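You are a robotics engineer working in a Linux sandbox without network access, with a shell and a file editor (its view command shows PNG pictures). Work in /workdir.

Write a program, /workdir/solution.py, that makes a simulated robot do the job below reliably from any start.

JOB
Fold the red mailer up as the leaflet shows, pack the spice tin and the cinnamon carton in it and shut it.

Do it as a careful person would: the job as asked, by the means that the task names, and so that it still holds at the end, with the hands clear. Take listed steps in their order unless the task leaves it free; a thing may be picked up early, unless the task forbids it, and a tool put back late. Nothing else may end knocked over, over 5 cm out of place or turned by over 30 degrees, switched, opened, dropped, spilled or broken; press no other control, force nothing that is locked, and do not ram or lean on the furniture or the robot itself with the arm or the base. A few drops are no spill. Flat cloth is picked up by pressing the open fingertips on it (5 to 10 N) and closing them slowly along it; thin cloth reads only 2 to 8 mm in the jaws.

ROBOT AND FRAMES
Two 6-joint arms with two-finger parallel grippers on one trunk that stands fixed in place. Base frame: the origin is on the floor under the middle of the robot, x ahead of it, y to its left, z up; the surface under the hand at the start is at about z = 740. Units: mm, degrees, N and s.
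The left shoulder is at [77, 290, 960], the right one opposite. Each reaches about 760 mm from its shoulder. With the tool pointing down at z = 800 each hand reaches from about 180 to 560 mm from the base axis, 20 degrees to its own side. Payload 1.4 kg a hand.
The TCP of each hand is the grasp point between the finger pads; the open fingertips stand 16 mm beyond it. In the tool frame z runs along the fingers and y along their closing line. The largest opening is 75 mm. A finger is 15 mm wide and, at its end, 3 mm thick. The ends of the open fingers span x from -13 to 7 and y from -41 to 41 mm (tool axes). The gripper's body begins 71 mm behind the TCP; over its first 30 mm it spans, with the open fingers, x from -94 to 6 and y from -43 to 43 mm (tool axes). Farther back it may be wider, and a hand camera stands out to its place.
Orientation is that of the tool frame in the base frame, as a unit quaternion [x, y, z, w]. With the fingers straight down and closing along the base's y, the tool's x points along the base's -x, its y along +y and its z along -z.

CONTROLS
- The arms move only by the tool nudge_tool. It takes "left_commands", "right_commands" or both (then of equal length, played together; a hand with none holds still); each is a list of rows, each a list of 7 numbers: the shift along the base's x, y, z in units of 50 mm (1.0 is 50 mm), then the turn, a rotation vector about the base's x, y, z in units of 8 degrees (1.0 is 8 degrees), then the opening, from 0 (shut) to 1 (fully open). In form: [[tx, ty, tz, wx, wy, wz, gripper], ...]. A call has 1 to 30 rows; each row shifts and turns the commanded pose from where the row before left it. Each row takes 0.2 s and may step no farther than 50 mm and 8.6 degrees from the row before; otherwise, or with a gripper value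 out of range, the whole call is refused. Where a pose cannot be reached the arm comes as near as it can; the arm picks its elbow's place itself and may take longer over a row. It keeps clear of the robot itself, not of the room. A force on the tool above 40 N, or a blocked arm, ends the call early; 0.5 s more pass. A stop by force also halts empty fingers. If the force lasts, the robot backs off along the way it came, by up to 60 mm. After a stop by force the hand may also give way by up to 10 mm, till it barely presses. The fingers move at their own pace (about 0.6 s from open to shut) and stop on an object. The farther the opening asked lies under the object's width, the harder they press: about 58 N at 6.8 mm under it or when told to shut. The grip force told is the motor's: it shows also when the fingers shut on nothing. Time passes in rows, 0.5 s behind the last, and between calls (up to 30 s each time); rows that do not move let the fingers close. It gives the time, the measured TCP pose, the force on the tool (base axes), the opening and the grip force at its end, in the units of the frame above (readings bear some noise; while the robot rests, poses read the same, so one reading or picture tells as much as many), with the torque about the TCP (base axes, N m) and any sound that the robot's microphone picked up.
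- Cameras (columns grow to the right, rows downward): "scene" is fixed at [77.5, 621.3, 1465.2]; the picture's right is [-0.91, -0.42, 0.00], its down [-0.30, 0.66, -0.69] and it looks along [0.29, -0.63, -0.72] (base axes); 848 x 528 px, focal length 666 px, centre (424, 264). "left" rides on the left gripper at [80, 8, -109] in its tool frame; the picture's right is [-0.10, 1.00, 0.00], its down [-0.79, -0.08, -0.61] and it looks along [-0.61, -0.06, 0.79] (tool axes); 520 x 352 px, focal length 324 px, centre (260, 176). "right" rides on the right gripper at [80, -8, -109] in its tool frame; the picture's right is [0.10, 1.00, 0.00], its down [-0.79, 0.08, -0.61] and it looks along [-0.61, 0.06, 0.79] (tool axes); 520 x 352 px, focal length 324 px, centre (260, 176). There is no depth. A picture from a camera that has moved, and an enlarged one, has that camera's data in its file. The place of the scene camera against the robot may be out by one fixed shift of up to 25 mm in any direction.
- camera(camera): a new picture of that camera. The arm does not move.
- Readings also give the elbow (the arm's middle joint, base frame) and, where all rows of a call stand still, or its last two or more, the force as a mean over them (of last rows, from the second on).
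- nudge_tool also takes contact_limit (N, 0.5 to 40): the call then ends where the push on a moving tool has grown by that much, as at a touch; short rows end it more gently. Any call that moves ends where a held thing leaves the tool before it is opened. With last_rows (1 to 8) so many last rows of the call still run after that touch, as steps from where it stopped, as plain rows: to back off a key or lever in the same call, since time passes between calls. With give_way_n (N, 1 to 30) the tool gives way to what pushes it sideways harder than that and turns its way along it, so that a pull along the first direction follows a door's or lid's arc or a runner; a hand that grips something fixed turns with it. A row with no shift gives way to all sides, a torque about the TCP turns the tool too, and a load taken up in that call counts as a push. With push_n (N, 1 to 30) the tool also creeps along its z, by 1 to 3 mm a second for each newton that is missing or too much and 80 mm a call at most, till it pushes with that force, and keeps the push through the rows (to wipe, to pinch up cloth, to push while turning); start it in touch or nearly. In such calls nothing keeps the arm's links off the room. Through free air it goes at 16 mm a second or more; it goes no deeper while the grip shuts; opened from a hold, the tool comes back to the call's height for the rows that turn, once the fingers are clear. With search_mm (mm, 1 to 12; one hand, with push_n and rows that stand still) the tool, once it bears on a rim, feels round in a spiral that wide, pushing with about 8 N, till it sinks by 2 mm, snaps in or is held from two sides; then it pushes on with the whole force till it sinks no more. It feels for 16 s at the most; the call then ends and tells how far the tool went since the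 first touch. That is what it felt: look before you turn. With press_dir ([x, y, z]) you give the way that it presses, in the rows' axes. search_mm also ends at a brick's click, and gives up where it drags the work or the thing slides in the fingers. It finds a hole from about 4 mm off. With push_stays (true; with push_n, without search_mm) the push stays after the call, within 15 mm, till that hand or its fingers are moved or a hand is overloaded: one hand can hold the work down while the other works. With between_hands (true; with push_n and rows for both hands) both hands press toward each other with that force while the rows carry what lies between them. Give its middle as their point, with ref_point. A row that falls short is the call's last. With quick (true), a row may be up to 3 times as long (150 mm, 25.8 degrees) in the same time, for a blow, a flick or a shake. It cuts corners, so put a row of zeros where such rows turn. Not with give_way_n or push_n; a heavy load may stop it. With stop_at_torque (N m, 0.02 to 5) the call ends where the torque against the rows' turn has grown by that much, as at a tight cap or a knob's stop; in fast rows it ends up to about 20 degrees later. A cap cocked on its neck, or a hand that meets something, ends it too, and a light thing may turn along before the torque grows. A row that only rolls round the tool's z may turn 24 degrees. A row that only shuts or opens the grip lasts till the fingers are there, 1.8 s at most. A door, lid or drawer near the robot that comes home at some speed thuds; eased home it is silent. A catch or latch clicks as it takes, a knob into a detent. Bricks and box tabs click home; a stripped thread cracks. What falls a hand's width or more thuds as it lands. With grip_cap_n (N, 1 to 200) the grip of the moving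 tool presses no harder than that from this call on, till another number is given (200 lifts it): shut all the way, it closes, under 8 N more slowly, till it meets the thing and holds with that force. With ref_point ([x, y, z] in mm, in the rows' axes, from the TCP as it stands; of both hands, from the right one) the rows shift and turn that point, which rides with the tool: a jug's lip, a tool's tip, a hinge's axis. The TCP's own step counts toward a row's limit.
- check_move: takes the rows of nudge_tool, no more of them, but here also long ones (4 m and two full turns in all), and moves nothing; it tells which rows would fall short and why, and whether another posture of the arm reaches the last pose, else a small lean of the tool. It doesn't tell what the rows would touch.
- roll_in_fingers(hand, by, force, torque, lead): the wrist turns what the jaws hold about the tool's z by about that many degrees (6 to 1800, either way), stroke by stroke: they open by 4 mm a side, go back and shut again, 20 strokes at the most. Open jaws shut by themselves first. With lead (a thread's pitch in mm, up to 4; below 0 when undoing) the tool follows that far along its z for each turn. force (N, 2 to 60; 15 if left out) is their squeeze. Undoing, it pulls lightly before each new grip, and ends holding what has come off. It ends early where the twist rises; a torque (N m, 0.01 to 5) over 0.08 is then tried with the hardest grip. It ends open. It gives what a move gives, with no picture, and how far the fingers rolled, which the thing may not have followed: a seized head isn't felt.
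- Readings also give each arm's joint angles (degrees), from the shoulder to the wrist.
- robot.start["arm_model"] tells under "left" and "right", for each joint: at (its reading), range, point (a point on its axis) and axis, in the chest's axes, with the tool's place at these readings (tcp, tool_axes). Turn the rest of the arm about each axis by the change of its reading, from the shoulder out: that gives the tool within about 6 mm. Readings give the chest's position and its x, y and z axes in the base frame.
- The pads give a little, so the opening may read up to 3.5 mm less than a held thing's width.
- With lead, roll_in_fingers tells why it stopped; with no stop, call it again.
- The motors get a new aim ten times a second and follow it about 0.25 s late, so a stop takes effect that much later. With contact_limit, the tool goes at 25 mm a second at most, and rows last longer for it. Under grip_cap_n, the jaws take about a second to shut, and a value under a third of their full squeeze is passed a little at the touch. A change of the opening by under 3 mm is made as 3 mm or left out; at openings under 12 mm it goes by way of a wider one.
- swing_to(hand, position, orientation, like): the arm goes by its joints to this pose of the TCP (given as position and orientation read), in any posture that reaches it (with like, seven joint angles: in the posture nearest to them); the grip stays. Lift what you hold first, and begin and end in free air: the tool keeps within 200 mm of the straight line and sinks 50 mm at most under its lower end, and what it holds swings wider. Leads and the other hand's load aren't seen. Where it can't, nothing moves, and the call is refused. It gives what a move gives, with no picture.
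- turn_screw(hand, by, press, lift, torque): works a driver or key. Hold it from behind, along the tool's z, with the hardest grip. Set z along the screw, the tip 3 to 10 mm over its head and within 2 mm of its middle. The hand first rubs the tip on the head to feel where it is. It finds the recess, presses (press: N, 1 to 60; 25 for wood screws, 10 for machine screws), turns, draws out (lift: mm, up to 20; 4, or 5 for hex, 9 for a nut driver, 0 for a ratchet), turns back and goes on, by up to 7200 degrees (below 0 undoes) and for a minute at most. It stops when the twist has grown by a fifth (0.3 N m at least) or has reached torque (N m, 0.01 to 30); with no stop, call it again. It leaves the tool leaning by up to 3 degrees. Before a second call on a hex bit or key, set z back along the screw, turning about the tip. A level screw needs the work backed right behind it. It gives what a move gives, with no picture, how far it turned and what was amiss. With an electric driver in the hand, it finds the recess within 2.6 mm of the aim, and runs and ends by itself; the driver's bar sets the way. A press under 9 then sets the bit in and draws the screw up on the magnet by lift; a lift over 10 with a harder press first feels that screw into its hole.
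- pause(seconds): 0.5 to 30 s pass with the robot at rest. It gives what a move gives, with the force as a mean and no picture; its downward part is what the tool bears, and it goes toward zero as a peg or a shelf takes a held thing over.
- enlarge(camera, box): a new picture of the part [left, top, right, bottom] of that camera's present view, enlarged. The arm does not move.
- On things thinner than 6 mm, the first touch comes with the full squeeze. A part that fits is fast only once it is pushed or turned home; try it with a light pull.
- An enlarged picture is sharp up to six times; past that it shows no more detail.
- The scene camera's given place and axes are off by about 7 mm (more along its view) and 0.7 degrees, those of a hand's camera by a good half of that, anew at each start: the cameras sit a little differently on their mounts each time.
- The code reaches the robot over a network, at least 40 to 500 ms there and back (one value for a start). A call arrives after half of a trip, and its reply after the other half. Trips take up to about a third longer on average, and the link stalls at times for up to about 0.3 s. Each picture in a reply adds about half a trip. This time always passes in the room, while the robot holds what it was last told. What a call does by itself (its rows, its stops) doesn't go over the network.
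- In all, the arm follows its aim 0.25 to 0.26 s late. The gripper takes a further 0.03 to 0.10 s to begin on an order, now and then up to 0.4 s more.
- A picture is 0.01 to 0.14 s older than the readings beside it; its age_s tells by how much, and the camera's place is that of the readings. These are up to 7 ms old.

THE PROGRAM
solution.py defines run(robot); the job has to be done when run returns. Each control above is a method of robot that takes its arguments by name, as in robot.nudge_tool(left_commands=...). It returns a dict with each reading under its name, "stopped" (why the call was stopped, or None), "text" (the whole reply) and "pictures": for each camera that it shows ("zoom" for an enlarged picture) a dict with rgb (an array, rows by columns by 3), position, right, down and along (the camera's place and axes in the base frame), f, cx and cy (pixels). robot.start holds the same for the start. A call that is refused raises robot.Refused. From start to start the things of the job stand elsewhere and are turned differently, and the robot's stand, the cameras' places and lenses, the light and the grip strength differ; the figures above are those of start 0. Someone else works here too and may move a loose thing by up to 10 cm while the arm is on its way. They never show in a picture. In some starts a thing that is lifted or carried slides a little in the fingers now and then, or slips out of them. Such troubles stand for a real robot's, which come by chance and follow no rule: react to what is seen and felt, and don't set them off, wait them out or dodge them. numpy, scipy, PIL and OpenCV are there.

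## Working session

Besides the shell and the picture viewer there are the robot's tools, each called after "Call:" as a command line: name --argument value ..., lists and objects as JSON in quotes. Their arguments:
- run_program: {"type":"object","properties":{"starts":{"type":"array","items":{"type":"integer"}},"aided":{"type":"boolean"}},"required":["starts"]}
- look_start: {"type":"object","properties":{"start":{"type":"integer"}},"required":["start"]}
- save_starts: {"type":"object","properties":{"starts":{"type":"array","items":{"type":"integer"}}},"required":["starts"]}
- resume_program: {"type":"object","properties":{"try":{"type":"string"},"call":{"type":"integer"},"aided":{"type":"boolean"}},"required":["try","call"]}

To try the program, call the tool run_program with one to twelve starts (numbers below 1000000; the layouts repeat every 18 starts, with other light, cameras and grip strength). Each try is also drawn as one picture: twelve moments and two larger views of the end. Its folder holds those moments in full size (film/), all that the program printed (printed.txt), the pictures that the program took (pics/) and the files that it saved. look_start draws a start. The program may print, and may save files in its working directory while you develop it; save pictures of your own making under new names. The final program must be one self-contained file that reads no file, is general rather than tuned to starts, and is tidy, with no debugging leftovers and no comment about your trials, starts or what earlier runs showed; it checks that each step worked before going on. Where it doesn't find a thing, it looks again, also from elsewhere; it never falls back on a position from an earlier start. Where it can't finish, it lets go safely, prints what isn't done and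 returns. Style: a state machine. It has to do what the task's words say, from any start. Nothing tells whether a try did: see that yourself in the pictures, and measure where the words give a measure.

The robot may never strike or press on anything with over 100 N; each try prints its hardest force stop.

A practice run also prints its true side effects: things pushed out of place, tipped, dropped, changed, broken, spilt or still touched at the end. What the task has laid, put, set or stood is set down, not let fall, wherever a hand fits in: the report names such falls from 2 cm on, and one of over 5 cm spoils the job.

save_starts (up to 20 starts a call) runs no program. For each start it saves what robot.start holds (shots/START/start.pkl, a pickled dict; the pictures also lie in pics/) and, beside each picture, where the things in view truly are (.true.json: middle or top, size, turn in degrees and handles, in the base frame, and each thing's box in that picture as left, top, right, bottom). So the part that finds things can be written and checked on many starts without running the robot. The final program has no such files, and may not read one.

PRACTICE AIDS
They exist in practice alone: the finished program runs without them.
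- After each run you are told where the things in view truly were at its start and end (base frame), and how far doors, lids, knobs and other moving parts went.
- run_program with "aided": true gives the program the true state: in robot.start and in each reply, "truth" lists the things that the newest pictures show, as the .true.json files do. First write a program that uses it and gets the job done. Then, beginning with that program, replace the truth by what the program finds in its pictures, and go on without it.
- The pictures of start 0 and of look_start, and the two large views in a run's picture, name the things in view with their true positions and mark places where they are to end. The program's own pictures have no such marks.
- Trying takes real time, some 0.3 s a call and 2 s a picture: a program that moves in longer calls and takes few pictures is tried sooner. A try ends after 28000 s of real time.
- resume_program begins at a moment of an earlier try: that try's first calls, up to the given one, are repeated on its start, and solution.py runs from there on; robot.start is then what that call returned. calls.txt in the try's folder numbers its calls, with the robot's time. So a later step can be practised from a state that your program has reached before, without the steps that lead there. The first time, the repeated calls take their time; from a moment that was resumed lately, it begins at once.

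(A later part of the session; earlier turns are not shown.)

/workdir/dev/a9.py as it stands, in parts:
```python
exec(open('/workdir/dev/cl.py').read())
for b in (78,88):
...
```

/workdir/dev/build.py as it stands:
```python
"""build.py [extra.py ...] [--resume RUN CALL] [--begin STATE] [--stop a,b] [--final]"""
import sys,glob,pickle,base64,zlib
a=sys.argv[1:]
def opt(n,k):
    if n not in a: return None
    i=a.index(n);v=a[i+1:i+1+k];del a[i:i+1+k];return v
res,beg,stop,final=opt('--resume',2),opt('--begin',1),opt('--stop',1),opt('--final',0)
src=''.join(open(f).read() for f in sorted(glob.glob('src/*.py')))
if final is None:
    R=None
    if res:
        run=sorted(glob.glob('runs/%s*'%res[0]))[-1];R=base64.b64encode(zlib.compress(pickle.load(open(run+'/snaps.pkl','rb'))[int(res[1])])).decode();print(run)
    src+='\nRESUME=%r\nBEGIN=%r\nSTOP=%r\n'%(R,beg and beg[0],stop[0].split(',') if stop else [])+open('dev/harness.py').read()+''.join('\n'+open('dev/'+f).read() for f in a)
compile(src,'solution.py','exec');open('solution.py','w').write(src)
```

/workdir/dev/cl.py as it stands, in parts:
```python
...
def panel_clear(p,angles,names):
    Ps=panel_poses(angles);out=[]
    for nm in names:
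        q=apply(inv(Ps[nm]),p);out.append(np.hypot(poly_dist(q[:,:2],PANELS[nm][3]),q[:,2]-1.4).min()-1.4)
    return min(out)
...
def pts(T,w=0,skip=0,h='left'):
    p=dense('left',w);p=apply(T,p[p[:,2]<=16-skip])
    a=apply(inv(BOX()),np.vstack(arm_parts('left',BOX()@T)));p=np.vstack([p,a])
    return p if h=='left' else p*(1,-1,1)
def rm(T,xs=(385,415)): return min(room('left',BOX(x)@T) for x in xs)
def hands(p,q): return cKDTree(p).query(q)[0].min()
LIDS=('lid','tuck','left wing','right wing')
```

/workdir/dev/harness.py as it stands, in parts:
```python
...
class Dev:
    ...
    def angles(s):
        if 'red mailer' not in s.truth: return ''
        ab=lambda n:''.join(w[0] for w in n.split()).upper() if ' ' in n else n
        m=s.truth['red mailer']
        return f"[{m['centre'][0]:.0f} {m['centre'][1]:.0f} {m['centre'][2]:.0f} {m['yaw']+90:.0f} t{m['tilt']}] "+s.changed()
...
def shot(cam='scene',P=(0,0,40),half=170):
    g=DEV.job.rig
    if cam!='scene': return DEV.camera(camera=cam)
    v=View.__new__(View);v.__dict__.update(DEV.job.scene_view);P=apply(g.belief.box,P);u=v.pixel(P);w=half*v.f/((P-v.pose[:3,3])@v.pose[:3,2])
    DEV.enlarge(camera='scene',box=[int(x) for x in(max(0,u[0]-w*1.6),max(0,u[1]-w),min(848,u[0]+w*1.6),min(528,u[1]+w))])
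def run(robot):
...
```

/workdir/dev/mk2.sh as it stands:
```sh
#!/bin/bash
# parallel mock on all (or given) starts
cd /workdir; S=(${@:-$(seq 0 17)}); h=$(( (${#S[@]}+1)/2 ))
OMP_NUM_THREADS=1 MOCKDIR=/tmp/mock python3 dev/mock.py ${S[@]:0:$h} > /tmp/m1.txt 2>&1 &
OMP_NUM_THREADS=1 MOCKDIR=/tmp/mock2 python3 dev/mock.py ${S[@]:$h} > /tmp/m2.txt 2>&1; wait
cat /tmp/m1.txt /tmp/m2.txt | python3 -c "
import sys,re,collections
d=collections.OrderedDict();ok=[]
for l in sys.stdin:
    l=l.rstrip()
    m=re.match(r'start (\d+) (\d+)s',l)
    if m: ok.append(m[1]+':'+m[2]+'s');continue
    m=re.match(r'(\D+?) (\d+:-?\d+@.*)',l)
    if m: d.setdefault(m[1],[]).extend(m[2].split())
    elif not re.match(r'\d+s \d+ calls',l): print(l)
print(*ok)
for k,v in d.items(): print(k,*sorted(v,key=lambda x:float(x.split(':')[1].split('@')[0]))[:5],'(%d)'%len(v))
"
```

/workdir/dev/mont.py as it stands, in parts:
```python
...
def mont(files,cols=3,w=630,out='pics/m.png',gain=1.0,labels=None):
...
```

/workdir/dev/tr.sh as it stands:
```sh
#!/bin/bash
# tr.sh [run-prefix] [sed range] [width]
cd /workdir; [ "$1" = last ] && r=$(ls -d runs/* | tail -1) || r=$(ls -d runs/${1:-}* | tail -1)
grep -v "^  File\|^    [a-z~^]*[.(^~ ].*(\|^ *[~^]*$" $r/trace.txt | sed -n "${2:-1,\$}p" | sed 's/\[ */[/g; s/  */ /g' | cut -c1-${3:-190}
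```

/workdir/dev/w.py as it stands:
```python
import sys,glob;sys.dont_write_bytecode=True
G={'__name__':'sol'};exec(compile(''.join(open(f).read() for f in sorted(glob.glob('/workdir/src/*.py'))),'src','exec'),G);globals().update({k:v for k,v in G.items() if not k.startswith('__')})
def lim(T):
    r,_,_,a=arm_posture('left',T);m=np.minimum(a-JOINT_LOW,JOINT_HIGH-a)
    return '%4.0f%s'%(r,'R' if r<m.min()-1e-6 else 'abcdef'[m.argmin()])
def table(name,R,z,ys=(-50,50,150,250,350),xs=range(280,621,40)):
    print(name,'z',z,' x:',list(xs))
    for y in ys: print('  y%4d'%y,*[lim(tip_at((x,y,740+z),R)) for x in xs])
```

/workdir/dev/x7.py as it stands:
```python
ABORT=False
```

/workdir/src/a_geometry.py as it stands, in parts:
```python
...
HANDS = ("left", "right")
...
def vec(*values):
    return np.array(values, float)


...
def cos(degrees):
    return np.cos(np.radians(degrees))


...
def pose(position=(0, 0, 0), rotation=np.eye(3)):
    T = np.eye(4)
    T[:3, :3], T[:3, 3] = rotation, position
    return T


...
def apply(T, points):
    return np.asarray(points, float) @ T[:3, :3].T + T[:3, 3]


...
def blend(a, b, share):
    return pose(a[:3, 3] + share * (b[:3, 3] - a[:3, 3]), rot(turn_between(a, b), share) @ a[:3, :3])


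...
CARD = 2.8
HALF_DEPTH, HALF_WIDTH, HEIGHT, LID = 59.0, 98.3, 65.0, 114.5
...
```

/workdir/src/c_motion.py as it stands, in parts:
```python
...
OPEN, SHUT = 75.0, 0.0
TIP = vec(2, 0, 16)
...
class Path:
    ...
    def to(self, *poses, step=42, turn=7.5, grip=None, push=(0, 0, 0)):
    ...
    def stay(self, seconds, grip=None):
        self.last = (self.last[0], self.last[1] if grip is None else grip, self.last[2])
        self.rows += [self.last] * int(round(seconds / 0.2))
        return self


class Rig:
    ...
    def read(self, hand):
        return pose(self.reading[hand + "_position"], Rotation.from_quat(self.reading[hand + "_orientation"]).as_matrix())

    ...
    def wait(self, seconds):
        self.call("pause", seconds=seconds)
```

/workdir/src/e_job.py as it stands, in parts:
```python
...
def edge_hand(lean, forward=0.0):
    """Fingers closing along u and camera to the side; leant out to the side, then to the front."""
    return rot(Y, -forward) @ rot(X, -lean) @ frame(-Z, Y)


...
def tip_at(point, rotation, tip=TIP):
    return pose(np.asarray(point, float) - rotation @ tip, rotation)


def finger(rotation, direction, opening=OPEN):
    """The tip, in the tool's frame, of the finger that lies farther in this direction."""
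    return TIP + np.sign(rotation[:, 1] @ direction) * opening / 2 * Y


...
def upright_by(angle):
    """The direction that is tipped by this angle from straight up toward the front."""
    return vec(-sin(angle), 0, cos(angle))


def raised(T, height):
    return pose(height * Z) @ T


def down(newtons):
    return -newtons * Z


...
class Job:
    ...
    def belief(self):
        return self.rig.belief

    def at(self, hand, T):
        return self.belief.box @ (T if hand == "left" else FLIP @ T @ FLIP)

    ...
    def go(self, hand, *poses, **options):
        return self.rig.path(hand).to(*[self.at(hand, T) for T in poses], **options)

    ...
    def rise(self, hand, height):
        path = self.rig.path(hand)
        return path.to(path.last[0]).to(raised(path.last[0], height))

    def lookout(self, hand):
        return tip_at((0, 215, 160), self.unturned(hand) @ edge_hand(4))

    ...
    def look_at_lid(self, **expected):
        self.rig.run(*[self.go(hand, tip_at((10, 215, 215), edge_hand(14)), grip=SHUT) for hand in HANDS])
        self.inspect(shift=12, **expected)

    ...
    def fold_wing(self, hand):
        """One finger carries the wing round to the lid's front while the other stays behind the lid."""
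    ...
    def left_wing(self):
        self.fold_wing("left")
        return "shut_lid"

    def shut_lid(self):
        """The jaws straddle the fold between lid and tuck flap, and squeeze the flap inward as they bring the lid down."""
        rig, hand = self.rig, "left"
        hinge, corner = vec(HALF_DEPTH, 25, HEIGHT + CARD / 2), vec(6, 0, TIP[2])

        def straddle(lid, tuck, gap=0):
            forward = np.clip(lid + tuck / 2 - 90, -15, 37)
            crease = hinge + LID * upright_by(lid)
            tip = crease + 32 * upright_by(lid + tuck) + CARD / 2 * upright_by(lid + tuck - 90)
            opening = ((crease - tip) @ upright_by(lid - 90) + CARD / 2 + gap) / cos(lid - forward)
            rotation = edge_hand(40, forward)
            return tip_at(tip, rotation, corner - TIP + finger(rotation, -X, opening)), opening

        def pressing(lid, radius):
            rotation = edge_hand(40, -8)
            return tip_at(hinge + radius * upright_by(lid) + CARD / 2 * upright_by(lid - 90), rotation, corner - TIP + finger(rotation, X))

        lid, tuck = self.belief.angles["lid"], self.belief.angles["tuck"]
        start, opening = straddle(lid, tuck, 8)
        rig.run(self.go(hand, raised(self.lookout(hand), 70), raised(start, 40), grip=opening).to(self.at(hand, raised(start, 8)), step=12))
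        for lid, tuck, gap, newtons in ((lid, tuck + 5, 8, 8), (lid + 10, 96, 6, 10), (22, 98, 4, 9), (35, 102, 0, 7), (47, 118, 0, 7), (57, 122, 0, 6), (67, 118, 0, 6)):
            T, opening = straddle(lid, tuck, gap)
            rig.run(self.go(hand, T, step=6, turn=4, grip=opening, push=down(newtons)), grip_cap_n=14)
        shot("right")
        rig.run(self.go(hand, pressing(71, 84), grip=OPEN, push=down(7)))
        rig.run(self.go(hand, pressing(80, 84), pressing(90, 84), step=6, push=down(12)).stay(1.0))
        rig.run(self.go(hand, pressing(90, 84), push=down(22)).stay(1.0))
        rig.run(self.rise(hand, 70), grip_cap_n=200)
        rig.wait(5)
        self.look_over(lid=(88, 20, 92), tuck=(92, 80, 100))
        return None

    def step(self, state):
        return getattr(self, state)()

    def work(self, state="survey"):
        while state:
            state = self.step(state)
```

```bash
cd /workdir; dev/tr.sh last '1,$' 170 | grep -v "fold_wing\|camera"
```

```text
--- fold_tuck @131
132 346.2 fold_tuck l:[57 149 182] lag[2 0 3] F[4 1 -1] w50 r:[94 -154 225] lag[0 -1 2] F[-5 1 -2] w0 [390 12 741 1 t0] BW=89 carton[460 -387 750 -71 0] FW=89 LBE=90 LFE=
133 349.8 fold_tuck l:[56 58 135] lag[3 0 -3] F[-1 0 3] w2 [386 5 742 1 t0] 
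134 352.4 fold_tuck r:[73 -26 224] lag[-2 1 3] F[6 0 1] w0 [387 5 742 1 t0] 
135 353.7 fold_tuck l:[59 59 135] lag[0 -1 -3] F[-7 1 1] w2 r:[56 -26 222] lag[-2 1 7] F[2 -2 0] w21 [389 5 742 0 t0] lid=3 TF=17
angle 17 r 38 N 4.6
136 354.9 fold_tuck l:[58 59 134] lag[1 -1 -2] F[-6 2 0] w2 r:[56 -25 220] lag[-8 3 -1] F[3 -2 4] w31 [389 6 741 0 t0] TF=20
angle 23 r 38 N 5.6
137 356.0 fold_tuck l:[58 59 134] lag[1 -1 -2] F[-10 0 3] w2 r:[56 -25 218] lag[-12 2 -3] F[3 -2 6] w34 [389 6 742 0 t0] 
angle 26 r 37 N 7.0
138 356.9 fold_tuck l:[58 59 134] lag[1 -1 -2] F[-7 2 3] w2 r:[54 -25 214] lag[-11 1 -2] F[-2 -3 5] w34 [389 6 742 0 t0] TF=25
angle 31 r 35 N 8.1
139 358.0 fold_tuck l:[58 59 134] lag[1 -1 -2] F[-7 2 1] w2 r:[48 -24 207] lag[-6 0 2] F[-2 -3 4] w37 [389 6 742 0 t0] TF=41
angle 46 r 35 N 8.0
140 359.1 fold_tuck l:[59 59 135] lag[0 -1 -3] F[-4 1 1] w2 r:[37 -23 186] lag[4 -1 11] F[-4 0 3] w41 [390 5 742 0 t1] TF=80
angle 83 r 40 N 5.1
141 360.7 fold_tuck l:[59 56 135] lag[0 2 -3] F[1 2 4] w2 r:[42 -24 168] lag[0 0 5] F[-4 -1 4] w45 [391 4 742 1 t0] TF=106
angle 111 r 39 N 3.4
142 361.9 fold_tuck l:[60 55 135] lag[-1 3 -3] F[-2 0 5] w2 r:[48 -25 165] lag[-2 -2 -7] F[-6 0 2] w38 [393 3 742 1 t0] TF=115
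angle 122 r 34 N 3.8
143 363.5 fold_tuck l:[61 56 135] lag[0 0 0] F[0 0 0] w2 r:[49 -24 164] lag[0 0 0] F[0 -1 0] w34 <stopped:stopped in row 1 (right hand): the held thing left the tool; the
144 364.4 fold_tuck l:[60 55 135] lag[-1 3 -3] F[-1 -1 0] w2 r:[53 -25 157] lag[-3 -2 -4] F[0 1 4] w33 [393 3 742 2 t0] TF=131
angle 141 r 32 N 3.1
145 365.8 fold_tuck l:[62 57 135] lag[-3 1 -3] F[0 -2 1] w2 r:[56 -23 156] lag[-1 -4 -7] F[6 2 1] w16 [394 3 742 1 t0] TF=156
146 370.5 pause [394 3 742 1 t0] 
147 372.5 fold_tuck r:[28 -132 219] lag[0 0 7] F[0 1 -2] w75 [394 3 742 1 t0] TF=91
148 377.4 fold_tuck l:[8 225 163] lag[2 0 2] F[6 1 0] w50 [394 3 741 1 t0] 
149 380.8 look_at_lid l:[8 215 212] lag[2 0 3] F[1 1 -2] w0 r:[12 -216 216] lag[-2 1 -1] F[-2 -1 -1] w0 [394 3 741 1 t0] 
 fit 1.00/122 [395.4 -3.9 1.1] f=91 b=89 l=3 t=92 lfe=90 lbe=90 lw=3 lo=90 lt=90 li=90 rfe=90 rbe=90 ro=90 rt=90 ri=90
 fit 1.00/125 [395.8 -4.1 1.2] f=90 b=89 l=3 t=92 lfe=90 lbe=90 lw=3 lo=90 lt=90 li=90 rfe=90 rbe=90 ro=90 rt=90 ri=90
--- right_wing @151
152 388.5 hold_front l:[-64 60 23] lag[5 -2 3] F[-1 2 21] w2 [391 3 742 2 t0] 
158 406.9 pause [391 3 742 2 t0] RLW=166
160 414.8 release_front l:[-57 54 106] lag[-1 4 0] F[0 1 -3] w40 [391 3 741 2 t0] 
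161 418.2 look_at_lid l:[10 214 214] lag[0 1 1] F[-2 0 -1] w0 r:[11 -218 211] lag[-1 3 4] F[3 0 0] w0 [391 3 741 2 t0] 
 fit 1.00/127 [393.6 -3.2 1.8] f=91 b=89 t=92 lfe=90 lbe=90 lw=3 lo=90 lt=90 li=90 rfe=90 rbe=90 rw=92 ro=90 rt=90 ri=90
 fit 1.00/149 [393.1 -3.5 1.7] f=91 b=89 t=92 lfe=90 lbe=90 lw=3 lo=90 lt=90 li=90 rfe=90 rbe=90 rw=92 ro=90 rt=90 ri=90
--- left_wing @163
164 424.5 hold_front r:[-59 -60 18] lag[0 2 8] F[0 0 19] w2 [391 3 742 2 t0] 
170 443.4 pause [392 3 742 2 t0] 
172 451.6 release_front r:[-57 -58 105] lag[-2 0 1] F[0 0 -3] w40 [392 2 741 2 t0] 
173 455.1 look_at_lid l:[7 216 214] lag[3 -1 1] F[2 -2 0] w0 r:[9 -214 215] lag[1 -1 0] F[-3 0 -1] w0 [392 2 741 2 t0] 
 fit 1.00/135 [393.2 -5.6 1.8] f=91 b=89 l=2 t=92 lfe=90 lbe=90 lw=92 lo=90 lt=90 li=90 rfe=90 rbe=90 rw=92 ro=90 rt=90 ri=90
 fit 1.00/149 [393.7 -6.2 1.9] f=91 b=89 l=2 t=92 lfe=90 lbe=90 lw=92 lo=90 lt=90 li=90 rfe=90 rbe=90 rw=92 ro=90 rt=90 ri=90
--- shut_lid @175
176 459.2 shut_lid l:[43 22 185] lag[2 -1 0] F[6 -2 2] w44 [392 2 741 2 t0] 
177 460.5 shut_lid l:[38 27 161] lag[7 -5 13] F[-3 1 2] w44 [392 3 741 2 t0] TF=112
178 462.0 shut_lid l:[25 27 151] lag[2 -5 15] F[3 -1 6] w44 [392 3 741 2 t0] lid=9 TF=115
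179 464.2 shut_lid l:[13 27 135] lag[-2 -5 19] F[5 -1 3] w46 [379 2 741 3 t0] LLW=94 RLW=94 TF=132
180 465.9 shut_lid l:[-6 27 126] lag[-2 -5 13] F[5 -2 3] w41 [358 0 741 4 t0] TF=142
181 467.9 shut_lid l:[-22 27 113] lag[4 -5 9] F[2 -2 5] w36 [349 -1 741 4 t0] lid=19 TF=147
182 469.4 shut_lid l:[-29 24 105] lag[3 -2 2] F[0 1 8] w33 [351 -2 741 4 t0] lid=31 TF=150
183 471.2 shut_lid l:[-29 21 96] lag[-3 1 -4] F[-2 1 10] w34 [357 -4 742 2 t0] lid=41 TF=148
185 473.4 shut_lid l:[-22 19 116] lag[-35 3 -13] F[-2 2 10] w75 [355 3 750 -7 t8] lid=24 TF=97
186 476.4 shut_lid l:[-4 14 99] lag[-58 7 -24] F[1 3 17] w75 [362 2 769 -8 t28] BW=86 lid=55
187 478.8 shut_lid l:[-5 16 90] lag[-56 6 -14] F[1 3 22] w75 [362 2 769 -8 t28] BW=84 lid=58
188 481.1 shut_lid l:[-63 29 141] lag[1 -7 4] F[1 0 -1] w75 [301 15 753 -7 t11] BW=89 lid=22 TF=89
189 486.8 pause [301 15 753 -7 t11] 
190 488.8 look_over l:[0 216 161] lag[0 -1 -1] F[-4 1 -1] w56 r:[3 -216 160] lag[-3 1 0] F[1 0 1] w0 [295 258 831 -1 t53] lid=28 TF=121
 fit 0.02/3 [398. -6.1 1.5] f=91 b=89 l=88 t=92 lfe=90 lbe=90 lw=92 lo=90 lt=90 li=90 rfe=90 rbe=90 rw=92 ro=90 rt=90 ri=90
 fit 0.00/0 [398. -6.1 1.5] f=91 b=89 l=88 t=92 lfe=90 lbe=90 lw=92 lo=90 lt=90 li=90 rfe=90 rbe=90 rw=92 ro=90 rt=90 ri=90
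--- end @192
```

```bash
cd /workdir; python3 - <<'E'
s=open('src/e_job.py').read()
a=s.index("        def straddle(lid, tuck, gap=0):");b=s.index("    def step(self, state)")
s=s[:a]+'''        def straddle(lid, tuck, gap=0):
            forward = np.clip(lid + tuck / 2 - 90, -15, 42)
            crease = hinge + LID * upright_by(lid)
            tip = crease + 34 * upright_by(lid + tuck) + CARD / 2 * upright_by(lid + tuck - 90)
            opening = ((crease - tip) @ upright_by(lid - 90) + CARD / 2 + gap) / cos(lid - forward)
            rotation = edge_hand(35, forward)
            return tip_at(tip, rotation, corner - TIP + finger(rotation, -X, opening)), opening

        def pressing(lid, forward=-8):
            rotation = edge_hand(35, forward)
            return tip_at(hinge + 80 * upright_by(lid) + CARD / 2 * upright_by(lid - 90), rotation, corner - TIP + finger(rotation, X, 50))

        lid, tuck = self.belief.angles["lid"], self.belief.angles["tuck"]
        start, opening = straddle(lid, tuck, 10)
        rig.run(self.go(hand, raised(self.lookout(hand), 70), raised(start, 40), grip=opening).to(self.at(hand, raised(start, 8)), step=12))
        path = rig.path(hand)
        for tuck, gap in ((105, 8), (125, 5), (145, 2), (165, 0)):
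            T, opening = straddle(lid, tuck, gap)
            path.to(self.at(hand, T), step=5, turn=4, grip=opening, push=down(2))
        rig.run(path, grip_cap_n=30)
        rig.run(self.go(hand, straddle(lid, 174)[0], grip=SHUT).stay(1.4))
        for lid in (12, 24, 36, 46):
            rig.run(self.go(hand, straddle(lid, 174)[0], step=8, turn=4, push=down(12)))
        rig.run(self.go(hand, straddle(48, 174)[0], push=down(2)))
        for lid, tuck in ((54, 152), (61, 134), (67, 122)):
            T, opening = straddle(lid, tuck)
            rig.run(self.go(hand, T, step=6, turn=4, grip=opening, push=down(2)))
        shot("right")
        rig.run(self.go(hand, pressing(71, 10), grip=50, push=down(3)))
        rig.run(self.go(hand, pressing(80), step=6, push=down(5)))
        rig.run(self.go(hand, pressing(90), step=6, push=down(10)).stay(1.0))
        rig.run(self.go(hand, pressing(90), push=down(22)).stay(1.0))
        rig.run(self.rise(hand, 70), grip_cap_n=200)
        rig.wait(5)
        return None

'''+s[b:]
open('src/e_job.py','w').write(s)
E
python3 dev/build.py x7.py;  dev/mk2.sh 0 2 | grep  "shut\|tuck\|wing"; python3 dev/build.py x7.py --resume 050_start0 175
```

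```text
prise_wing/prise left reach 0:7@11 (1)
centre/take_wing left lid 0:0@33 2:0@33 (2)
lean_back/take_wing left lid 0:5@49 2:6@49 (2)
lean_back/leave_wing left lid 2:0@51 0:1@51 (2)
fold_tuck left lid 0:0@134 2:0@134 (2)
fold_tuck right lid 0:0@140 2:0@140 (2)
right_wing/fold_wing right lid 0:0@152 2:0@152 (2)
left_wing/fold_wing left lid 0:0@163 2:0@161 (2)
shut_lid left reach 2:-4@171 0:-3@171 (2)
shut_lid left lid 0:0@172 2:0@172 (2)
runs/050_start0
```

Call:
resume_program --try "050_start0" --call 175 --aided true

```text
start 0: the program ran to its end; ended at 492 s after 18 calls; force stops 0; side effects: none; picture: runs/051_start0/film.png
truly, at the start (base frame, mm): red mailer middle [329.0, -13.0, 741.0], turned -80.0 degrees; spice tin middle [394.0, 370.0, 750.0], turned -121.0 degrees; red mailer inside top [333.0, -12.0, 743.0], turned -80.0 degrees; cinnamon carton middle [460.0, -387.0, 750.0], turned -71.0 degrees; red mailer left outer wall middle [307.0, 116.0, 741.0], turned to -0.0 degrees (shut 90.0, open 0.0); red mailer left wall top middle [301.0, 152.0, 741.0], turned to 0.0 degrees (shut 90.0, open 0.0); red mailer left inner wall middle [295.0, 186.0, 741.0], turned to 0.0 degrees (shut 90.0, open 0.0); red mailer left back ear middle [398.0, 122.0, 741.0], turned to 0.0 degrees (shut 90.0, open 0.0); red mailer left front ear middle [220.0, 92.0, 741.0], turned to -0.0 degrees (shut 90.0, open 0.0); red mailer right outer wall middle [351.0, -142.0, 741.0], turned to -0.0 degrees (shut 90.0, open 0.0); red mailer right front ear middle [260.0, -148.0, 741.0], turned to -0.0 degrees (shut 90.0, open 0.0); red mailer right wall top middle [357.0, -177.0, 741.0], turned to 0.0 degrees (shut 90.0, open 0.0); red mailer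 right inner wall middle [363.0, -212.0, 741.0], turned to 0.0 degrees (shut 90.0, open 0.0); red mailer front wall middle [239.0, -28.0, 741.0], turned to 0.0 degrees (shut 90.0, open 0.0); red mailer back wall middle [420.0, 2.0, 741.0], turned to -0.0 degrees (shut 90.0, open 0.0); red mailer right back ear middle [438.0, -117.0, 741.0], turned to 0.0 degrees (shut 90.0, open 0.0)
truly, at the end (base frame, mm): red mailer middle [383.0, 3.0, 741.0], turned -87.0 degrees; spice tin middle [394.0, 370.0, 750.0], turned -121.0 degrees; cinnamon carton middle [460.0, -387.0, 750.0], turned -71.0 degrees; red mailer tuck flap middle [332.0, 0.0, 830.0], turned to 105.1 degrees (shut 90.0, open 0.0); red mailer lid middle [389.0, 3.0, 833.0], turned to 61.6 degrees (shut 90.0, open 0.0); red mailer left lid wing middle [373.0, 88.0, 812.0], turned to 92.8 degrees (shut 90.0, open 0.0); red mailer left wall top middle [378.0, 98.0, 807.0], turned to 82.8 degrees (shut 90.0, open 0.0); red mailer front wall middle [323.0, 0.0, 774.0], turned to 89.5 degrees (shut 90.0, open 0.0); red mailer right lid wing middle [382.0, -83.0, 812.0], turned to 94.0 degrees (shut 90.0, open 0.0); red mailer left outer wall middle [377.0, 101.0, 774.0], turned to 89.6 degrees (shut 90.0, open 0.0); red mailer right wall top middle [387.0, -92.0, 807.0], turned to 81.9 degrees (shut 90.0, open 0.0); red mailer back wall middle [441.0, 6.0, 774.0], turned to 91.2 degrees (shut 90.0, open 0.0); red mailer right inner wall middle [387.0, -89.0, 775.0], turned to 97.4 degrees (shut 90.0, open 0.0); red mailer right outer wall middle [388.0, -96.0, 774.0], turned to 89.6 degrees (shut 90.0, open 0.0); leaflet middle [731.0, 0.0, 873.0], turned -90.0 degrees
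truly, parts that move: red mailer left outer wall turns from 90 (shut) to 0 (open) degrees: -0 at the start, -0 to 89.6 on the way, 89.6 at the end; red mailer left wall top turns from 90 (shut) to 0 (open) degrees: 0 at the start, 0 to 82.8 on the way, 82.8 at the end; red mailer left inner wall turns from 90 (shut) to 0 (open) degrees: 0 at the start, 0 to 96.5 on the way, 96.5 at the end; red mailer left back ear turns from 90 (shut) to 0 (open) degrees: 0 at the start, 0 to 0 on the way, 0 at the end; red mailer left front ear turns from 90 (shut) to 0 (open) degrees: -0 at the start, -0 to -0 on the way, -0 at the end; red mailer right outer wall turns from 90 (shut) to 0 (open) degrees: -0 at the start, -0 to 89.6 on the way, 89.6 at the end; red mailer right front ear turns from 90 (shut) to 0 (open) degrees: -0 at the start, -0 to -0 on the way, -0 at the end; red mailer right wall top turns from 90 (shut) to 0 (open) degrees: 0 at the start, 0 to 81.9 on the way, 81.9 at the end
```

```bash
cd /workdir; dev/tr.sh last '1,$' 170 | grep -v "fold_wing\|camera"
```

```text
--- shut_lid @175
176 458.6 shut_lid l:[43 22 179] lag[2 -1 5] F[8 -3 1] w48 [392 2 741 2 t0] BW=90 carton[460 -387 750 -71 0] FW=90 LBE=90 LFE=90 LIW=96 LLW=97 LOW=90 LWT=83 RBE=90 RFE=90
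177 461.5 shut_lid l:[48 22 150] lag[5 0 0] F[6 -2 5] w12 [383 1 743 2 t1] LLW=93 RLW=94 TF=165
178 463.9 shut_lid l:[48 22 150] lag[7 0 0] F[3 0 2] w6 [385 0 742 2 t0] TF=172
179 465.2 shut_lid l:[33 23 145] lag[8 -1 2] F[2 1 14] w6 [385 0 742 2 t0] lid=11
180 466.8 shut_lid l:[15 23 139] lag[9 -1 3] F[-1 3 14] w6 [385 0 742 2 t0] lid=23
181 468.3 shut_lid l:[6 22 126] lag[3 0 7] F[1 0 9] w6 [387 -1 749 2 t7] lid=45
182 469.8 shut_lid l:[-10 22 115] lag[8 0 7] F[-3 2 11] w6 [387 -1 744 2 t2] lid=51
183 471.1 shut_lid l:[-7 22 117] lag[4 0 3] F[-2 2 1] w6 [391 -1 741 2 t0] lid=48
184 473.0 shut_lid l:[-11 19 116] lag[-3 2 -5] F[0 1 3] w19 [391 -1 741 2 t0] lid=45 TF=154
185 474.4 shut_lid l:[-18 19 108] lag[-6 3 -8] F[-1 1 5] w30 [391 -1 741 2 t0] lid=49 TF=140
186 476.1 shut_lid l:[-24 18 98] lag[-6 3 -8] F[0 0 4] w36 [390 -1 741 2 t0] lid=55 TF=133
188 478.1 shut_lid l:[-36 18 93] lag[-5 3 -2] F[-2 3 2] w50 [390 -2 741 2 t0] lid=65 TF=105
189 479.5 shut_lid l:[-42 22 83] lag[-2 0 5] F[-3 -1 3] w50 [388 0 741 2 t0] lid=81 TF=103
190 481.9 shut_lid l:[-45 23 69] lag[0 -1 4] F[1 1 11] w50 [386 3 741 2 t0] lid=92
191 484.2 shut_lid l:[-46 25 67] lag[0 -3 6] F[-2 1 23] w49 [386 3 741 2 t0] 
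192 486.6 shut_lid l:[-45 22 141] lag[-1 0 2] F[1 0 -1] w50 [383 3 741 3 t0] lid=62 TF=105
193 492.3 pause [383 3 741 3 t0] 
--- end @193
```

```bash
cd /workdir; python3 - <<'E'
s=open('src/e_job.py').read()
a=s.index("    def shut_lid(self):");b=s.index("    def step(self, state)")
s=s[:a]+'''    def lower_lid(self):
        """The fold between lid and tuck flap goes deep into the open jaws, which bear down on it and bend the lid over."""
        rig, hand = self.rig, "left"

        def cradle(lid):
            rotation = edge_hand(35, lid)
            return tip_at(on_lid(lid, LID + CARD / 2, 55), rotation, finger(rotation, X, OPEN - 6) * Y + (6, 0, -71))

        first = self.belief.angles["lid"]
        above = cradle(first) @ pose(-125 * Z)
        rig.run(self.go(hand, raised(above, 10), above, cradle(first) @ pose(-25 * Z), grip=OPEN, step=25)
                .to(self.at(hand, cradle(first)), step=8, push=down(3)))
        for lid in (first, 12, 24, 36, 48):
            rig.run(self.go(hand, cradle(lid), step=8, turn=4, push=down(12)))
        rig.run(self.go(hand, cradle(44), push=down(2)).to(self.at(hand, cradle(26)), turn=4).to(self.at(hand, cradle(26) @ pose(-125 * Z)), step=25))
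        self.look_at_lid(lid=(28, 0, 64), tuck=(self.belief.angles["tuck"], 40, 120))
        return "shut_lid"

    def shut_lid(self):
        """The jaws straddle the fold between lid and tuck flap, and squeeze the flap inward as they bring the lid down."""
        rig, hand, corner = self.rig, "left", vec(4, 0, 0)

        def straddle(lid, tuck, gap=0):
            forward = np.clip(lid + tuck / 2 - 90, -15, 42)
            crease = on_lid(lid, LID, 20, 0)
            tip = crease + 34 * upright_by(lid + tuck) + CARD / 2 * upright_by(lid + tuck - 90)
            opening = ((crease - tip) @ upright_by(lid - 90) + CARD / 2 + gap) / cos(lid - forward)
            rotation = edge_hand(35, forward)
            return tip_at(tip, rotation, corner + finger(rotation, -X, opening)), opening

        def pressing(lid, forward=-8):
            rotation = edge_hand(35, forward)
            return tip_at(on_lid(lid, 80, 20), rotation, corner + finger(rotation, X, 50))

        lid, tuck = self.belief.angles["lid"], self.belief.angles["tuck"]
        start, opening = straddle(lid, tuck, 6)
        rig.run(self.go(hand, raised(start, 50), grip=opening).to(self.at(hand, raised(start, 8)), step=12))
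        for lid, tuck, gap, newtons in ((lid + 4, 92, 2, 2), (46, 108, 0, 3), (54, 115, 0, 4), (62, 115, 0, 4), (68, 113, 0, 4)):
            T, opening = straddle(lid, tuck, gap)
            rig.run(self.go(hand, T, step=6, turn=4, grip=opening, push=down(newtons)), grip_cap_n=30)
        shot("right")
        rig.run(self.go(hand, pressing(73, 10), grip=50, push=down(4)))
        rig.run(self.go(hand, pressing(82), step=6, push=down(6)))
        rig.run(self.go(hand, pressing(90), step=6, push=down(10)).stay(1.0))
        rig.run(self.go(hand, pressing(90), push=down(22)).stay(1.0))
        rig.run(self.rise(hand, 70), grip_cap_n=200)
        rig.wait(5)
        return None

'''+s[b:]
s=s.replace('''        self.fold_wing("left")
        return "shut_lid"''','''        self.fold_wing("left")
        return "lower_lid"''')
s=s.replace('''def raised(T, height):''','''def on_lid(angle, radius, v, out=CARD / 2):
    """A point on the outside of the lid, lowered by this angle, this far from its hinge."""
    return vec(HALF_DEPTH, v, HEIGHT + CARD / 2) + radius * upright_by(angle) + out * upright_by(angle - 90)


def raised(T, height):''')
open('src/e_job.py','w').write(s)
E
python3 dev/build.py x7.py;  dev/mk2.sh 0 2 | grep  "_lid"; python3 dev/build.py x7.py --resume 050_start0 175 --begin lower_lid
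```

```text
lower_lid left lid 0:0@173 2:0@171 (2)
shut_lid left lid 0:0@184 2:0@192 (2)
runs/050_start0
```

Call:
resume_program --try "050_start0" --call 175 --aided true

```text
start 0: the program ran to its end; ended at 490 s after 20 calls; force stops 0; side effects: parcel front is still touched; picture: runs/052_start0/film.png
truly, at the start (base frame, mm): red mailer middle [329.0, -13.0, 741.0], turned -80.0 degrees; spice tin middle [394.0, 370.0, 750.0], turned -121.0 degrees; red mailer inside top [333.0, -12.0, 743.0], turned -80.0 degrees; cinnamon carton middle [460.0, -387.0, 750.0], turned -71.0 degrees; red mailer left outer wall middle [307.0, 116.0, 741.0], turned to -0.0 degrees (shut 90.0, open 0.0); red mailer left wall top middle [301.0, 152.0, 741.0], turned to 0.0 degrees (shut 90.0, open 0.0); red mailer left inner wall middle [295.0, 186.0, 741.0], turned to 0.0 degrees (shut 90.0, open 0.0); red mailer left back ear middle [398.0, 122.0, 741.0], turned to 0.0 degrees (shut 90.0, open 0.0); red mailer left front ear middle [220.0, 92.0, 741.0], turned to -0.0 degrees (shut 90.0, open 0.0); red mailer right outer wall middle [351.0, -142.0, 741.0], turned to -0.0 degrees (shut 90.0, open 0.0); red mailer right front ear middle [260.0, -148.0, 741.0], turned to -0.0 degrees (shut 90.0, open 0.0); red mailer right wall top middle [357.0, -177.0, 741.0], turned to 0.0 degrees (shut 90.0, open 0.0); red mailer right inner wall middle [363.0, -212.0, 741.0], turned to 0.0 degrees (shut 90.0, open 0.0); red mailer front wall middle [239.0, -28.0, 741.0], turned to 0.0 degrees (shut 90.0, open 0.0); red mailer back wall middle [420.0, 2.0, 741.0], turned to -0.0 degrees (shut 90.0, open 0.0); red mailer right back ear middle [438.0, -117.0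, 741.0], turned to 0.0 degrees (shut 90.0, open 0.0)
truly, at the end (base frame, mm): red mailer middle [290.0, -159.0, 800.0], turned -50.0 degrees; spice tin middle [394.0, 370.0, 750.0], turned -121.0 degrees; red mailer inside top [292.0, -158.0, 796.0], turned -50.0 degrees; cinnamon carton middle [460.0, -387.0, 750.0], turned -71.0 degrees; red mailer front wall middle [315.0, -139.0, 859.0], turned to 91.2 degrees (shut 90.0, open 0.0); red mailer right inner wall middle [375.0, -208.0, 800.0], turned to 97.3 degrees (shut 90.0, open 0.0); red mailer left outer wall middle [253.0, -63.0, 800.0], turned to 89.6 degrees (shut 90.0, open 0.0); red mailer left wall top middle [280.0, -44.0, 800.0], turned to 82.8 degrees (shut 90.0, open 0.0); red mailer right outer wall middle [378.0, -214.0, 800.0], turned to 89.6 degrees (shut 90.0, open 0.0); red mailer right wall top middle [402.0, -191.0, 800.0], turned to 82.0 degrees (shut 90.0, open 0.0); red mailer back wall middle [316.0, -139.0, 742.0], turned to 90.2 degrees (shut 90.0, open 0.0); red mailer lid middle [385.0, -81.0, 742.0], turned to 0.0 degrees (shut 90.0, open 0.0); red mailer left lid wing middle [331.0, -15.0, 766.0], turned to 93.3 degrees (shut 90.0, open 0.0); red mailer right lid wing middle [439.0, -146.0, 766.0], turned to 95.7 degrees (shut 90.0, open 0.0); red mailer tuck flap middle [430.0, -44.0, 771.0], turned to 86.6 degrees (shut 90.0, open 0.0); leaflet middle [731.0, 0.0, 873.0], turned -90.0 degrees
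truly, parts that move: red mailer left outer wall turns from 90 (shut) to 0 (open) degrees: -0 at the start, -0 to 89.6 on the way, 89.6 at the end; red mailer left wall top turns from 90 (shut) to 0 (open) degrees: 0 at the start, 0 to 82.8 on the way, 82.8 at the end; red mailer left inner wall turns from 90 (shut) to 0 (open) degrees: 0 at the start, 0 to 96.5 on the way, 96.5 at the end; red mailer left back ear turns from 90 (shut) to 0 (open) degrees: 0 at the start, 0 to 0 on the way, 0 at the end; red mailer left front ear turns from 90 (shut) to 0 (open) degrees: -0 at the start, -0 to -0 on the way, -0 at the end; red mailer right outer wall turns from 90 (shut) to 0 (open) degrees: -0 at the start, -0 to 89.8 on the way, 89.6 at the end; red mailer right front ear turns from 90 (shut) to 0 (open) degrees: -0 at the start, -0 to -0 on the way, -0 at the end; red mailer right wall top turns from 90 (shut) to 0 (open) degrees: 0 at the start, 0 to 82 on the way, 82 at the end
<run_path>.Snag: a move ended early: stopped in row 7 (left hand): the arm was blocked (hand on something outside); the commanded pose is now the measured one in ['step', 'shut_lid', 'run']
```

```bash
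cd /workdir; dev/tr.sh last '1,$' 170 | grep -v "fold_wing\|camera"
```

```text
--- lower_lid @175
176 459.8 lower_lid l:[19 9 101] lag[5 -8 11] F[1 0 1] w75 [308 -73 800 24 t90] BW=90 carton[460 -387 750 -71 0] FW=90 LBE=90 LFE=90 LIW=96 LLW=96 LOW=90 LWT=83 RBE=90 RF
177 461.1 lower_lid l:[-1 26 68] lag[26 -24 45] F[3 0 1] w75 [308 -73 800 24 t90] 
178 462.4 lower_lid l:[-15 32 57] lag[32 -30 48] F[5 -3 0] w75 [295 -84 800 32 t90] 
179 464.0 lower_lid l:[-20 28 53] lag[30 -26 43] F[2 1 2] w75 [281 -98 800 39 t90] FW=91 TF=87
180 465.6 lower_lid l:[-18 11 56] lag[22 -9 29] F[2 2 9] w74 [266 -120 800 42 t90] LLW=93
181 467.1 lower_lid l:[-4 -11 76] lag[6 13 -3] F[0 4 14] w74 [264 -137 800 41 t90] 
182 470.5 lower_lid l:[-36 72 187] lag[0 2 0] F[2 -1 -2] w75 [264 -138 800 41 t90] 
183 472.5 look_at_lid l:[11 214 215] lag[-1 1 0] F[-6 1 -3] w0 r:[10 -215 214] lag[0 0 1] F[-2 0 -1] w0 [264 -138 800 41 t90] 
 fit 0.43/62 [312.9 -105.7 34.1] f=91 b=89 l=56 t=84 lfe=90 lbe=90 lw=92 lo=90 lt=90 li=90 rfe=90 rbe=90 rw=92 ro=90 rt=90 ri=90
 fit 0.23/39 [319.9 -100.7 33.3] f=91 b=89 l=56 t=83 lfe=90 lbe=90 lw=92 lo=90 lt=90 li=90 rfe=90 rbe=90 rw=92 ro=90 rt=90 ri=90
--- shut_lid @185
186 476.8 shut_lid l:[-32 14 129] lag[4 2 -9] F[-1 0 4] w61 [266 -143 800 42 t90] 
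187 478.1 shut_lid l:[-37 3 131] lag[4 14 -27] F[1 6 11] w52 [277 -152 800 42 t90] 
188 479.7 shut_lid l:[-29 6 128] lag[10 11 -7] F[-3 -4 3] w42 [281 -144 800 40 t90] 
189 481.1 shut_lid l:[-31 4 131] lag[7 13 -22] F[0 5 10] w39 [284 -146 800 40 t90] 
190 482.4 shut_lid l:[-32 -1 134] lag[3 17 -36] F[0 5 14] w38 [284 -146 800 40 t90] 
191 483.5 shut_lid l:[-34 -1 136] lag[1 18 -47] F[0 7 15] w38 [284 -146 800 40 t90] 
193 485.4 shut_lid l:[-53 -12 126] lag[11 29 -37] F[-1 3 10] w50 [278 -157 799 40 t79] 
194 486.8 shut_lid l:[-34 -15 123] lag[-10 32 -38] F[0 3 14] w50 [289 -156 800 40 t90] 
195 489.4 shut_lid l:[-37 -43 130] lag[0 0 0] F[0 0 1] w50 <stopped:stopped in row 7 (left hand): the arm was blocked (hand on something outsid> <stops so far:1> <stopped
Traceback (most recent call last):
<run_path>.Snag: a move ended early: stopped in row 7 (left hand): the arm was blocked (hand on something outside); the commanded pose is now the measured one
--- end @195
```

```bash
cd /workdir; cat > /tmp/s2.py <<'E'
exec(open('/workdir/dev/cl.py').read())
ERECT={'front':90,'back':90,**{f'{s} {n}':90 for s in HANDS for n in('front ear','back ear','outer','top','inner')},'left wing':95,'right wing':95}
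def cradle(lid):
    rotation = edge_hand(35, lid)
    return tip_at(on_lid(lid, LID + CARD / 2, 55), rotation, finger(rotation, X, OPEN - 6) * Y + (6, 0, -71))
look=tip_at((10, 215, 215), edge_hand(14))
above=cradle(2)@pose(-125*Z)
for nm,a,b in(('to',look,raised(above,10)),('down',above,cradle(2))):
  for f in np.linspace(0,1,9):
    T=blend(a,b,f);p=pts(T,75)
    print(nm,'%.2f'%f,apply(T,TIP),'room %.0f'%rm(T),[(n,int(panel_clear(p,{**ERECT,'tuck':91,'lid':0},[n]))) for n in LIDS])
E
python3 /tmp/s2.py; python3 -c "
import sys;sys.path.insert(0,'dev');from mont import *
f=sorted(glob.glob('runs/052_start0/film/*'));print(f);mont(f[-5:-1],2,600)"
```

```text
to 0.00 [ 10. 215. 215.] room 12 [('lid', 123), ('tuck', 127), ('left wing', 126), ('right wing', 262)]
to 0.12 [ 11. 197. 216.] room 13 [('lid', 108), ('tuck', 112), ('left wing', 111), ('right wing', 252)]
to 0.25 [ 13. 180. 217.] room 14 [('lid', 92), ('tuck', 96), ('left wing', 96), ('right wing', 244)]
to 0.38 [ 14. 162. 218.] room 16 [('lid', 77), ('tuck', 81), ('left wing', 82), ('right wing', 235)]
to 0.50 [ 15. 144. 219.] room 17 [('lid', 64), ('tuck', 67), ('left wing', 69), ('right wing', 228)]
to 0.62 [ 17. 126. 221.] room 19 [('lid', 53), ('tuck', 56), ('left wing', 59), ('right wing', 211)]
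to 0.75 [ 18. 109. 222.] room 22 [('lid', 45), ('tuck', 47), ('left wing', 52), ('right wing', 195)]
to 0.88 [ 19.  91. 223.] room 24 [('lid', 40), ('tuck', 41), ('left wing', 47), ('right wing', 179)]
to 1.00 [ 21.  74. 224.] room 27 [('lid', 41), ('tuck', 41), ('left wing', 49), ('right wing', 163)]
down 0.00 [ 21.  74. 214.] room 29 [('lid', 31), ('tuck', 31), ('left wing', 39), ('right wing', 160)]
down 0.12 [ 21.  65. 202.] room 32 [('lid', 18), ('tuck', 18), ('left wing', 31), ('right wing', 148)]
down 0.25 [ 22.  56. 189.] room 35 [('lid', 5), ('tuck', 5), ('left wing', 29), ('right wing', 136)]
down 0.38 [ 22.  47. 176.] room 38 [('lid', 0), ('tuck', 0), ('left wing', 29), ('right wing', 125)]
down 0.50 [ 22.  38. 163.] room 41 [('lid', 0), ('tuck', 0), ('left wing', 29), ('right wing', 114)]
down 0.62 [ 23.  29. 151.] room 44 [('lid', 0), ('tuck', 0), ('left wing', 29), ('right wing', 104)]
down 0.75 [ 23.  20. 138.] room 45 [('lid', 0), ('tuck', 0), ('left wing', 29), ('right wing', 95)]
down 0.88 [ 24.  11. 125.] room 45 [('lid', 0), ('tuck', 0), ('left wing', 29), ('right wing', 85)]
down 1.00 [ 24.   2. 112.] room 45 [('lid', 0), ('tuck', 0), ('left wing', 30), ('right wing', 71)]
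['runs/052_start0/film/00_455s.png', 'runs/052_start0/film/01_455s.png', 'runs/052_start0/film/02_455s.png', 'runs/052_start0/film/03_480s.png', 'runs/052_start0/film/04_480s.png', 'runs/052_start0/film/05_480s.png', 'runs/052_start0/film/06_480s.png', 'runs/052_start0/film/07_480s.png', 'runs/052_start0/film/08_480s.png', 'runs/052_start0/film/09_490s.png', 'runs/052_start0/film/10_490s.png', 'runs/052_start0/film/11_490s.png']
```

```bash
cd /workdir; python3 - <<'E'
s=open('src/e_job.py').read()
s=s.replace('''        def cradle(lid):
            rotation = edge_hand(35, lid)
            return tip_at(on_lid(lid, LID + CARD / 2, 55), rotation, finger(rotation, X, OPEN - 6) * Y + (6, 0, -71))

        first = self.belief.angles["lid"]
        above = cradle(first) @ pose(-125 * Z)
        rig.run(self.go(hand, raised(above, 10), above, cradle(first) @ pose(-25 * Z), grip=OPEN, step=25)
                .to(self.at(hand, cradle(first)), step=8, push=down(3)))
''','''        def cradle(lid, gap=1, back=0):
            rotation = edge_hand(35, lid)
            return tip_at(on_lid(lid, LID + CARD / 2, 55, CARD / 2 + gap), rotation, finger(rotation, X) * Y + (6, 0, back - 71))

        first = self.belief.angles["lid"]
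        rig.run(self.go(hand, raised(cradle(first, 11, 125), 10), cradle(first, 11, 125), grip=OPEN))
        rig.run(self.go(hand, cradle(first, 11, 20), step=15).to(self.at(hand, cradle(first, 3)), step=8, push=down(3)))
''').replace("self.at(hand, cradle(26) @ pose(-125 * Z))","self.at(hand, cradle(26, 8, 125))").replace("self.at(hand, cradle(26))","self.at(hand, cradle(26, 6, 5))")
open('src/e_job.py','w').write(s)
E
python3 dev/build.py --resume 050_start0 175 --begin lower_lid
```

```text
runs/050_start0
```

Call:
resume_program --try "050_start0" --call 175 --aided true

```text
start 0: the program ran to its end; ended at 500 s after 24 calls; force stops 0; side effects: none; picture: runs/053_start0/film.png
truly, at the start (base frame, mm): red mailer middle [329.0, -13.0, 741.0], turned -80.0 degrees; spice tin middle [394.0, 370.0, 750.0], turned -121.0 degrees; red mailer inside top [333.0, -12.0, 743.0], turned -80.0 degrees; cinnamon carton middle [460.0, -387.0, 750.0], turned -71.0 degrees; red mailer left outer wall middle [307.0, 116.0, 741.0], turned to -0.0 degrees (shut 90.0, open 0.0); red mailer left wall top middle [301.0, 152.0, 741.0], turned to 0.0 degrees (shut 90.0, open 0.0); red mailer left inner wall middle [295.0, 186.0, 741.0], turned to 0.0 degrees (shut 90.0, open 0.0); red mailer left back ear middle [398.0, 122.0, 741.0], turned to 0.0 degrees (shut 90.0, open 0.0); red mailer left front ear middle [220.0, 92.0, 741.0], turned to -0.0 degrees (shut 90.0, open 0.0); red mailer right outer wall middle [351.0, -142.0, 741.0], turned to -0.0 degrees (shut 90.0, open 0.0); red mailer right front ear middle [260.0, -148.0, 741.0], turned to -0.0 degrees (shut 90.0, open 0.0); red mailer right wall top middle [357.0, -177.0, 741.0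], turned to 0.0 degrees (shut 90.0, open 0.0); red mailer right inner wall middle [363.0, -212.0, 741.0], turned to 0.0 degrees (shut 90.0, open 0.0); red mailer front wall middle [239.0, -28.0, 741.0], turned to 0.0 degrees (shut 90.0, open 0.0); red mailer back wall middle [420.0, 2.0, 741.0], turned to -0.0 degrees (shut 90.0, open 0.0); red mailer right back ear middle [438.0, -117.0, 741.0], turned to 0.0 degrees (shut 90.0, open 0.0)
truly, at the end (base frame, mm): red mailer middle [391.0, -2.0, 741.0], turned -89.0 degrees; spice tin middle [394.0, 370.0, 750.0], turned -121.0 degrees; cinnamon carton middle [460.0, -387.0, 750.0], turned -71.0 degrees; red mailer lid middle [393.0, -2.0, 821.0], turned to 74.5 degrees (shut 90.0, open 0.0); red mailer tuck flap middle [336.0, -3.0, 806.0], turned to 101.3 degrees (shut 90.0, open 0.0); red mailer left wall top middle [389.0, 93.0, 807.0], turned to 82.8 degrees (shut 90.0, open 0.0); red mailer left lid wing middle [385.0, 83.0, 798.0], turned to 94.1 degrees (shut 90.0, open 0.0); red mailer front wall middle [331.0, -3.0, 774.0], turned to 89.3 degrees (shut 90.0, open 0.0); red mailer right lid wing middle [388.0, -87.0, 797.0], turned to 95.0 degrees (shut 90.0, open 0.0); red mailer right wall top middle [392.0, -97.0, 807.0], turned to 82.0 degrees (shut 90.0, open 0.0); red mailer left outer wall middle [389.0, 97.0, 774.0], turned to 89.6 degrees (shut 90.0, open 0.0); red mailer back wall middle [449.0, -1.0, 774.0], turned to 91.1 degrees (shut 90.0, open 0.0); red mailer right inner wall middle [392.0, -93.0, 775.0], turned to 97.3 degrees (shut 90.0, open 0.0); red mailer right outer wall middle [392.0, -100.0, 774.0], turned to 89.6 degrees (shut 90.0, open 0.0); leaflet middle [731.0, 0.0, 873.0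], turned -90.0 degrees
truly, parts that move: red mailer left outer wall turns from 90 (shut) to 0 (open) degrees: -0 at the start, -0 to 89.6 on the way, 89.6 at the end; red mailer left wall top turns from 90 (shut) to 0 (open) degrees: 0 at the start, 0 to 82.8 on the way, 82.8 at the end; red mailer left inner wall turns from 90 (shut) to 0 (open) degrees: 0 at the start, 0 to 96.5 on the way, 96.5 at the end; red mailer left back ear turns from 90 (shut) to 0 (open) degrees: 0 at the start, 0 to 0 on the way, 0 at the end; red mailer left front ear turns from 90 (shut) to 0 (open) degrees: -0 at the start, -0 to -0 on the way, -0 at the end; red mailer right outer wall turns from 90 (shut) to 0 (open) degrees: -0 at the start, -0 to 89.6 on the way, 89.6 at the end; red mailer right front ear turns from 90 (shut) to 0 (open) degrees: -0 at the start, -0 to -0 on the way, -0 at the end; red mailer right wall top turns from 90 (shut) to 0 (open) degrees: 0 at the start, 0 to 82 on the way, 82 at the end
```

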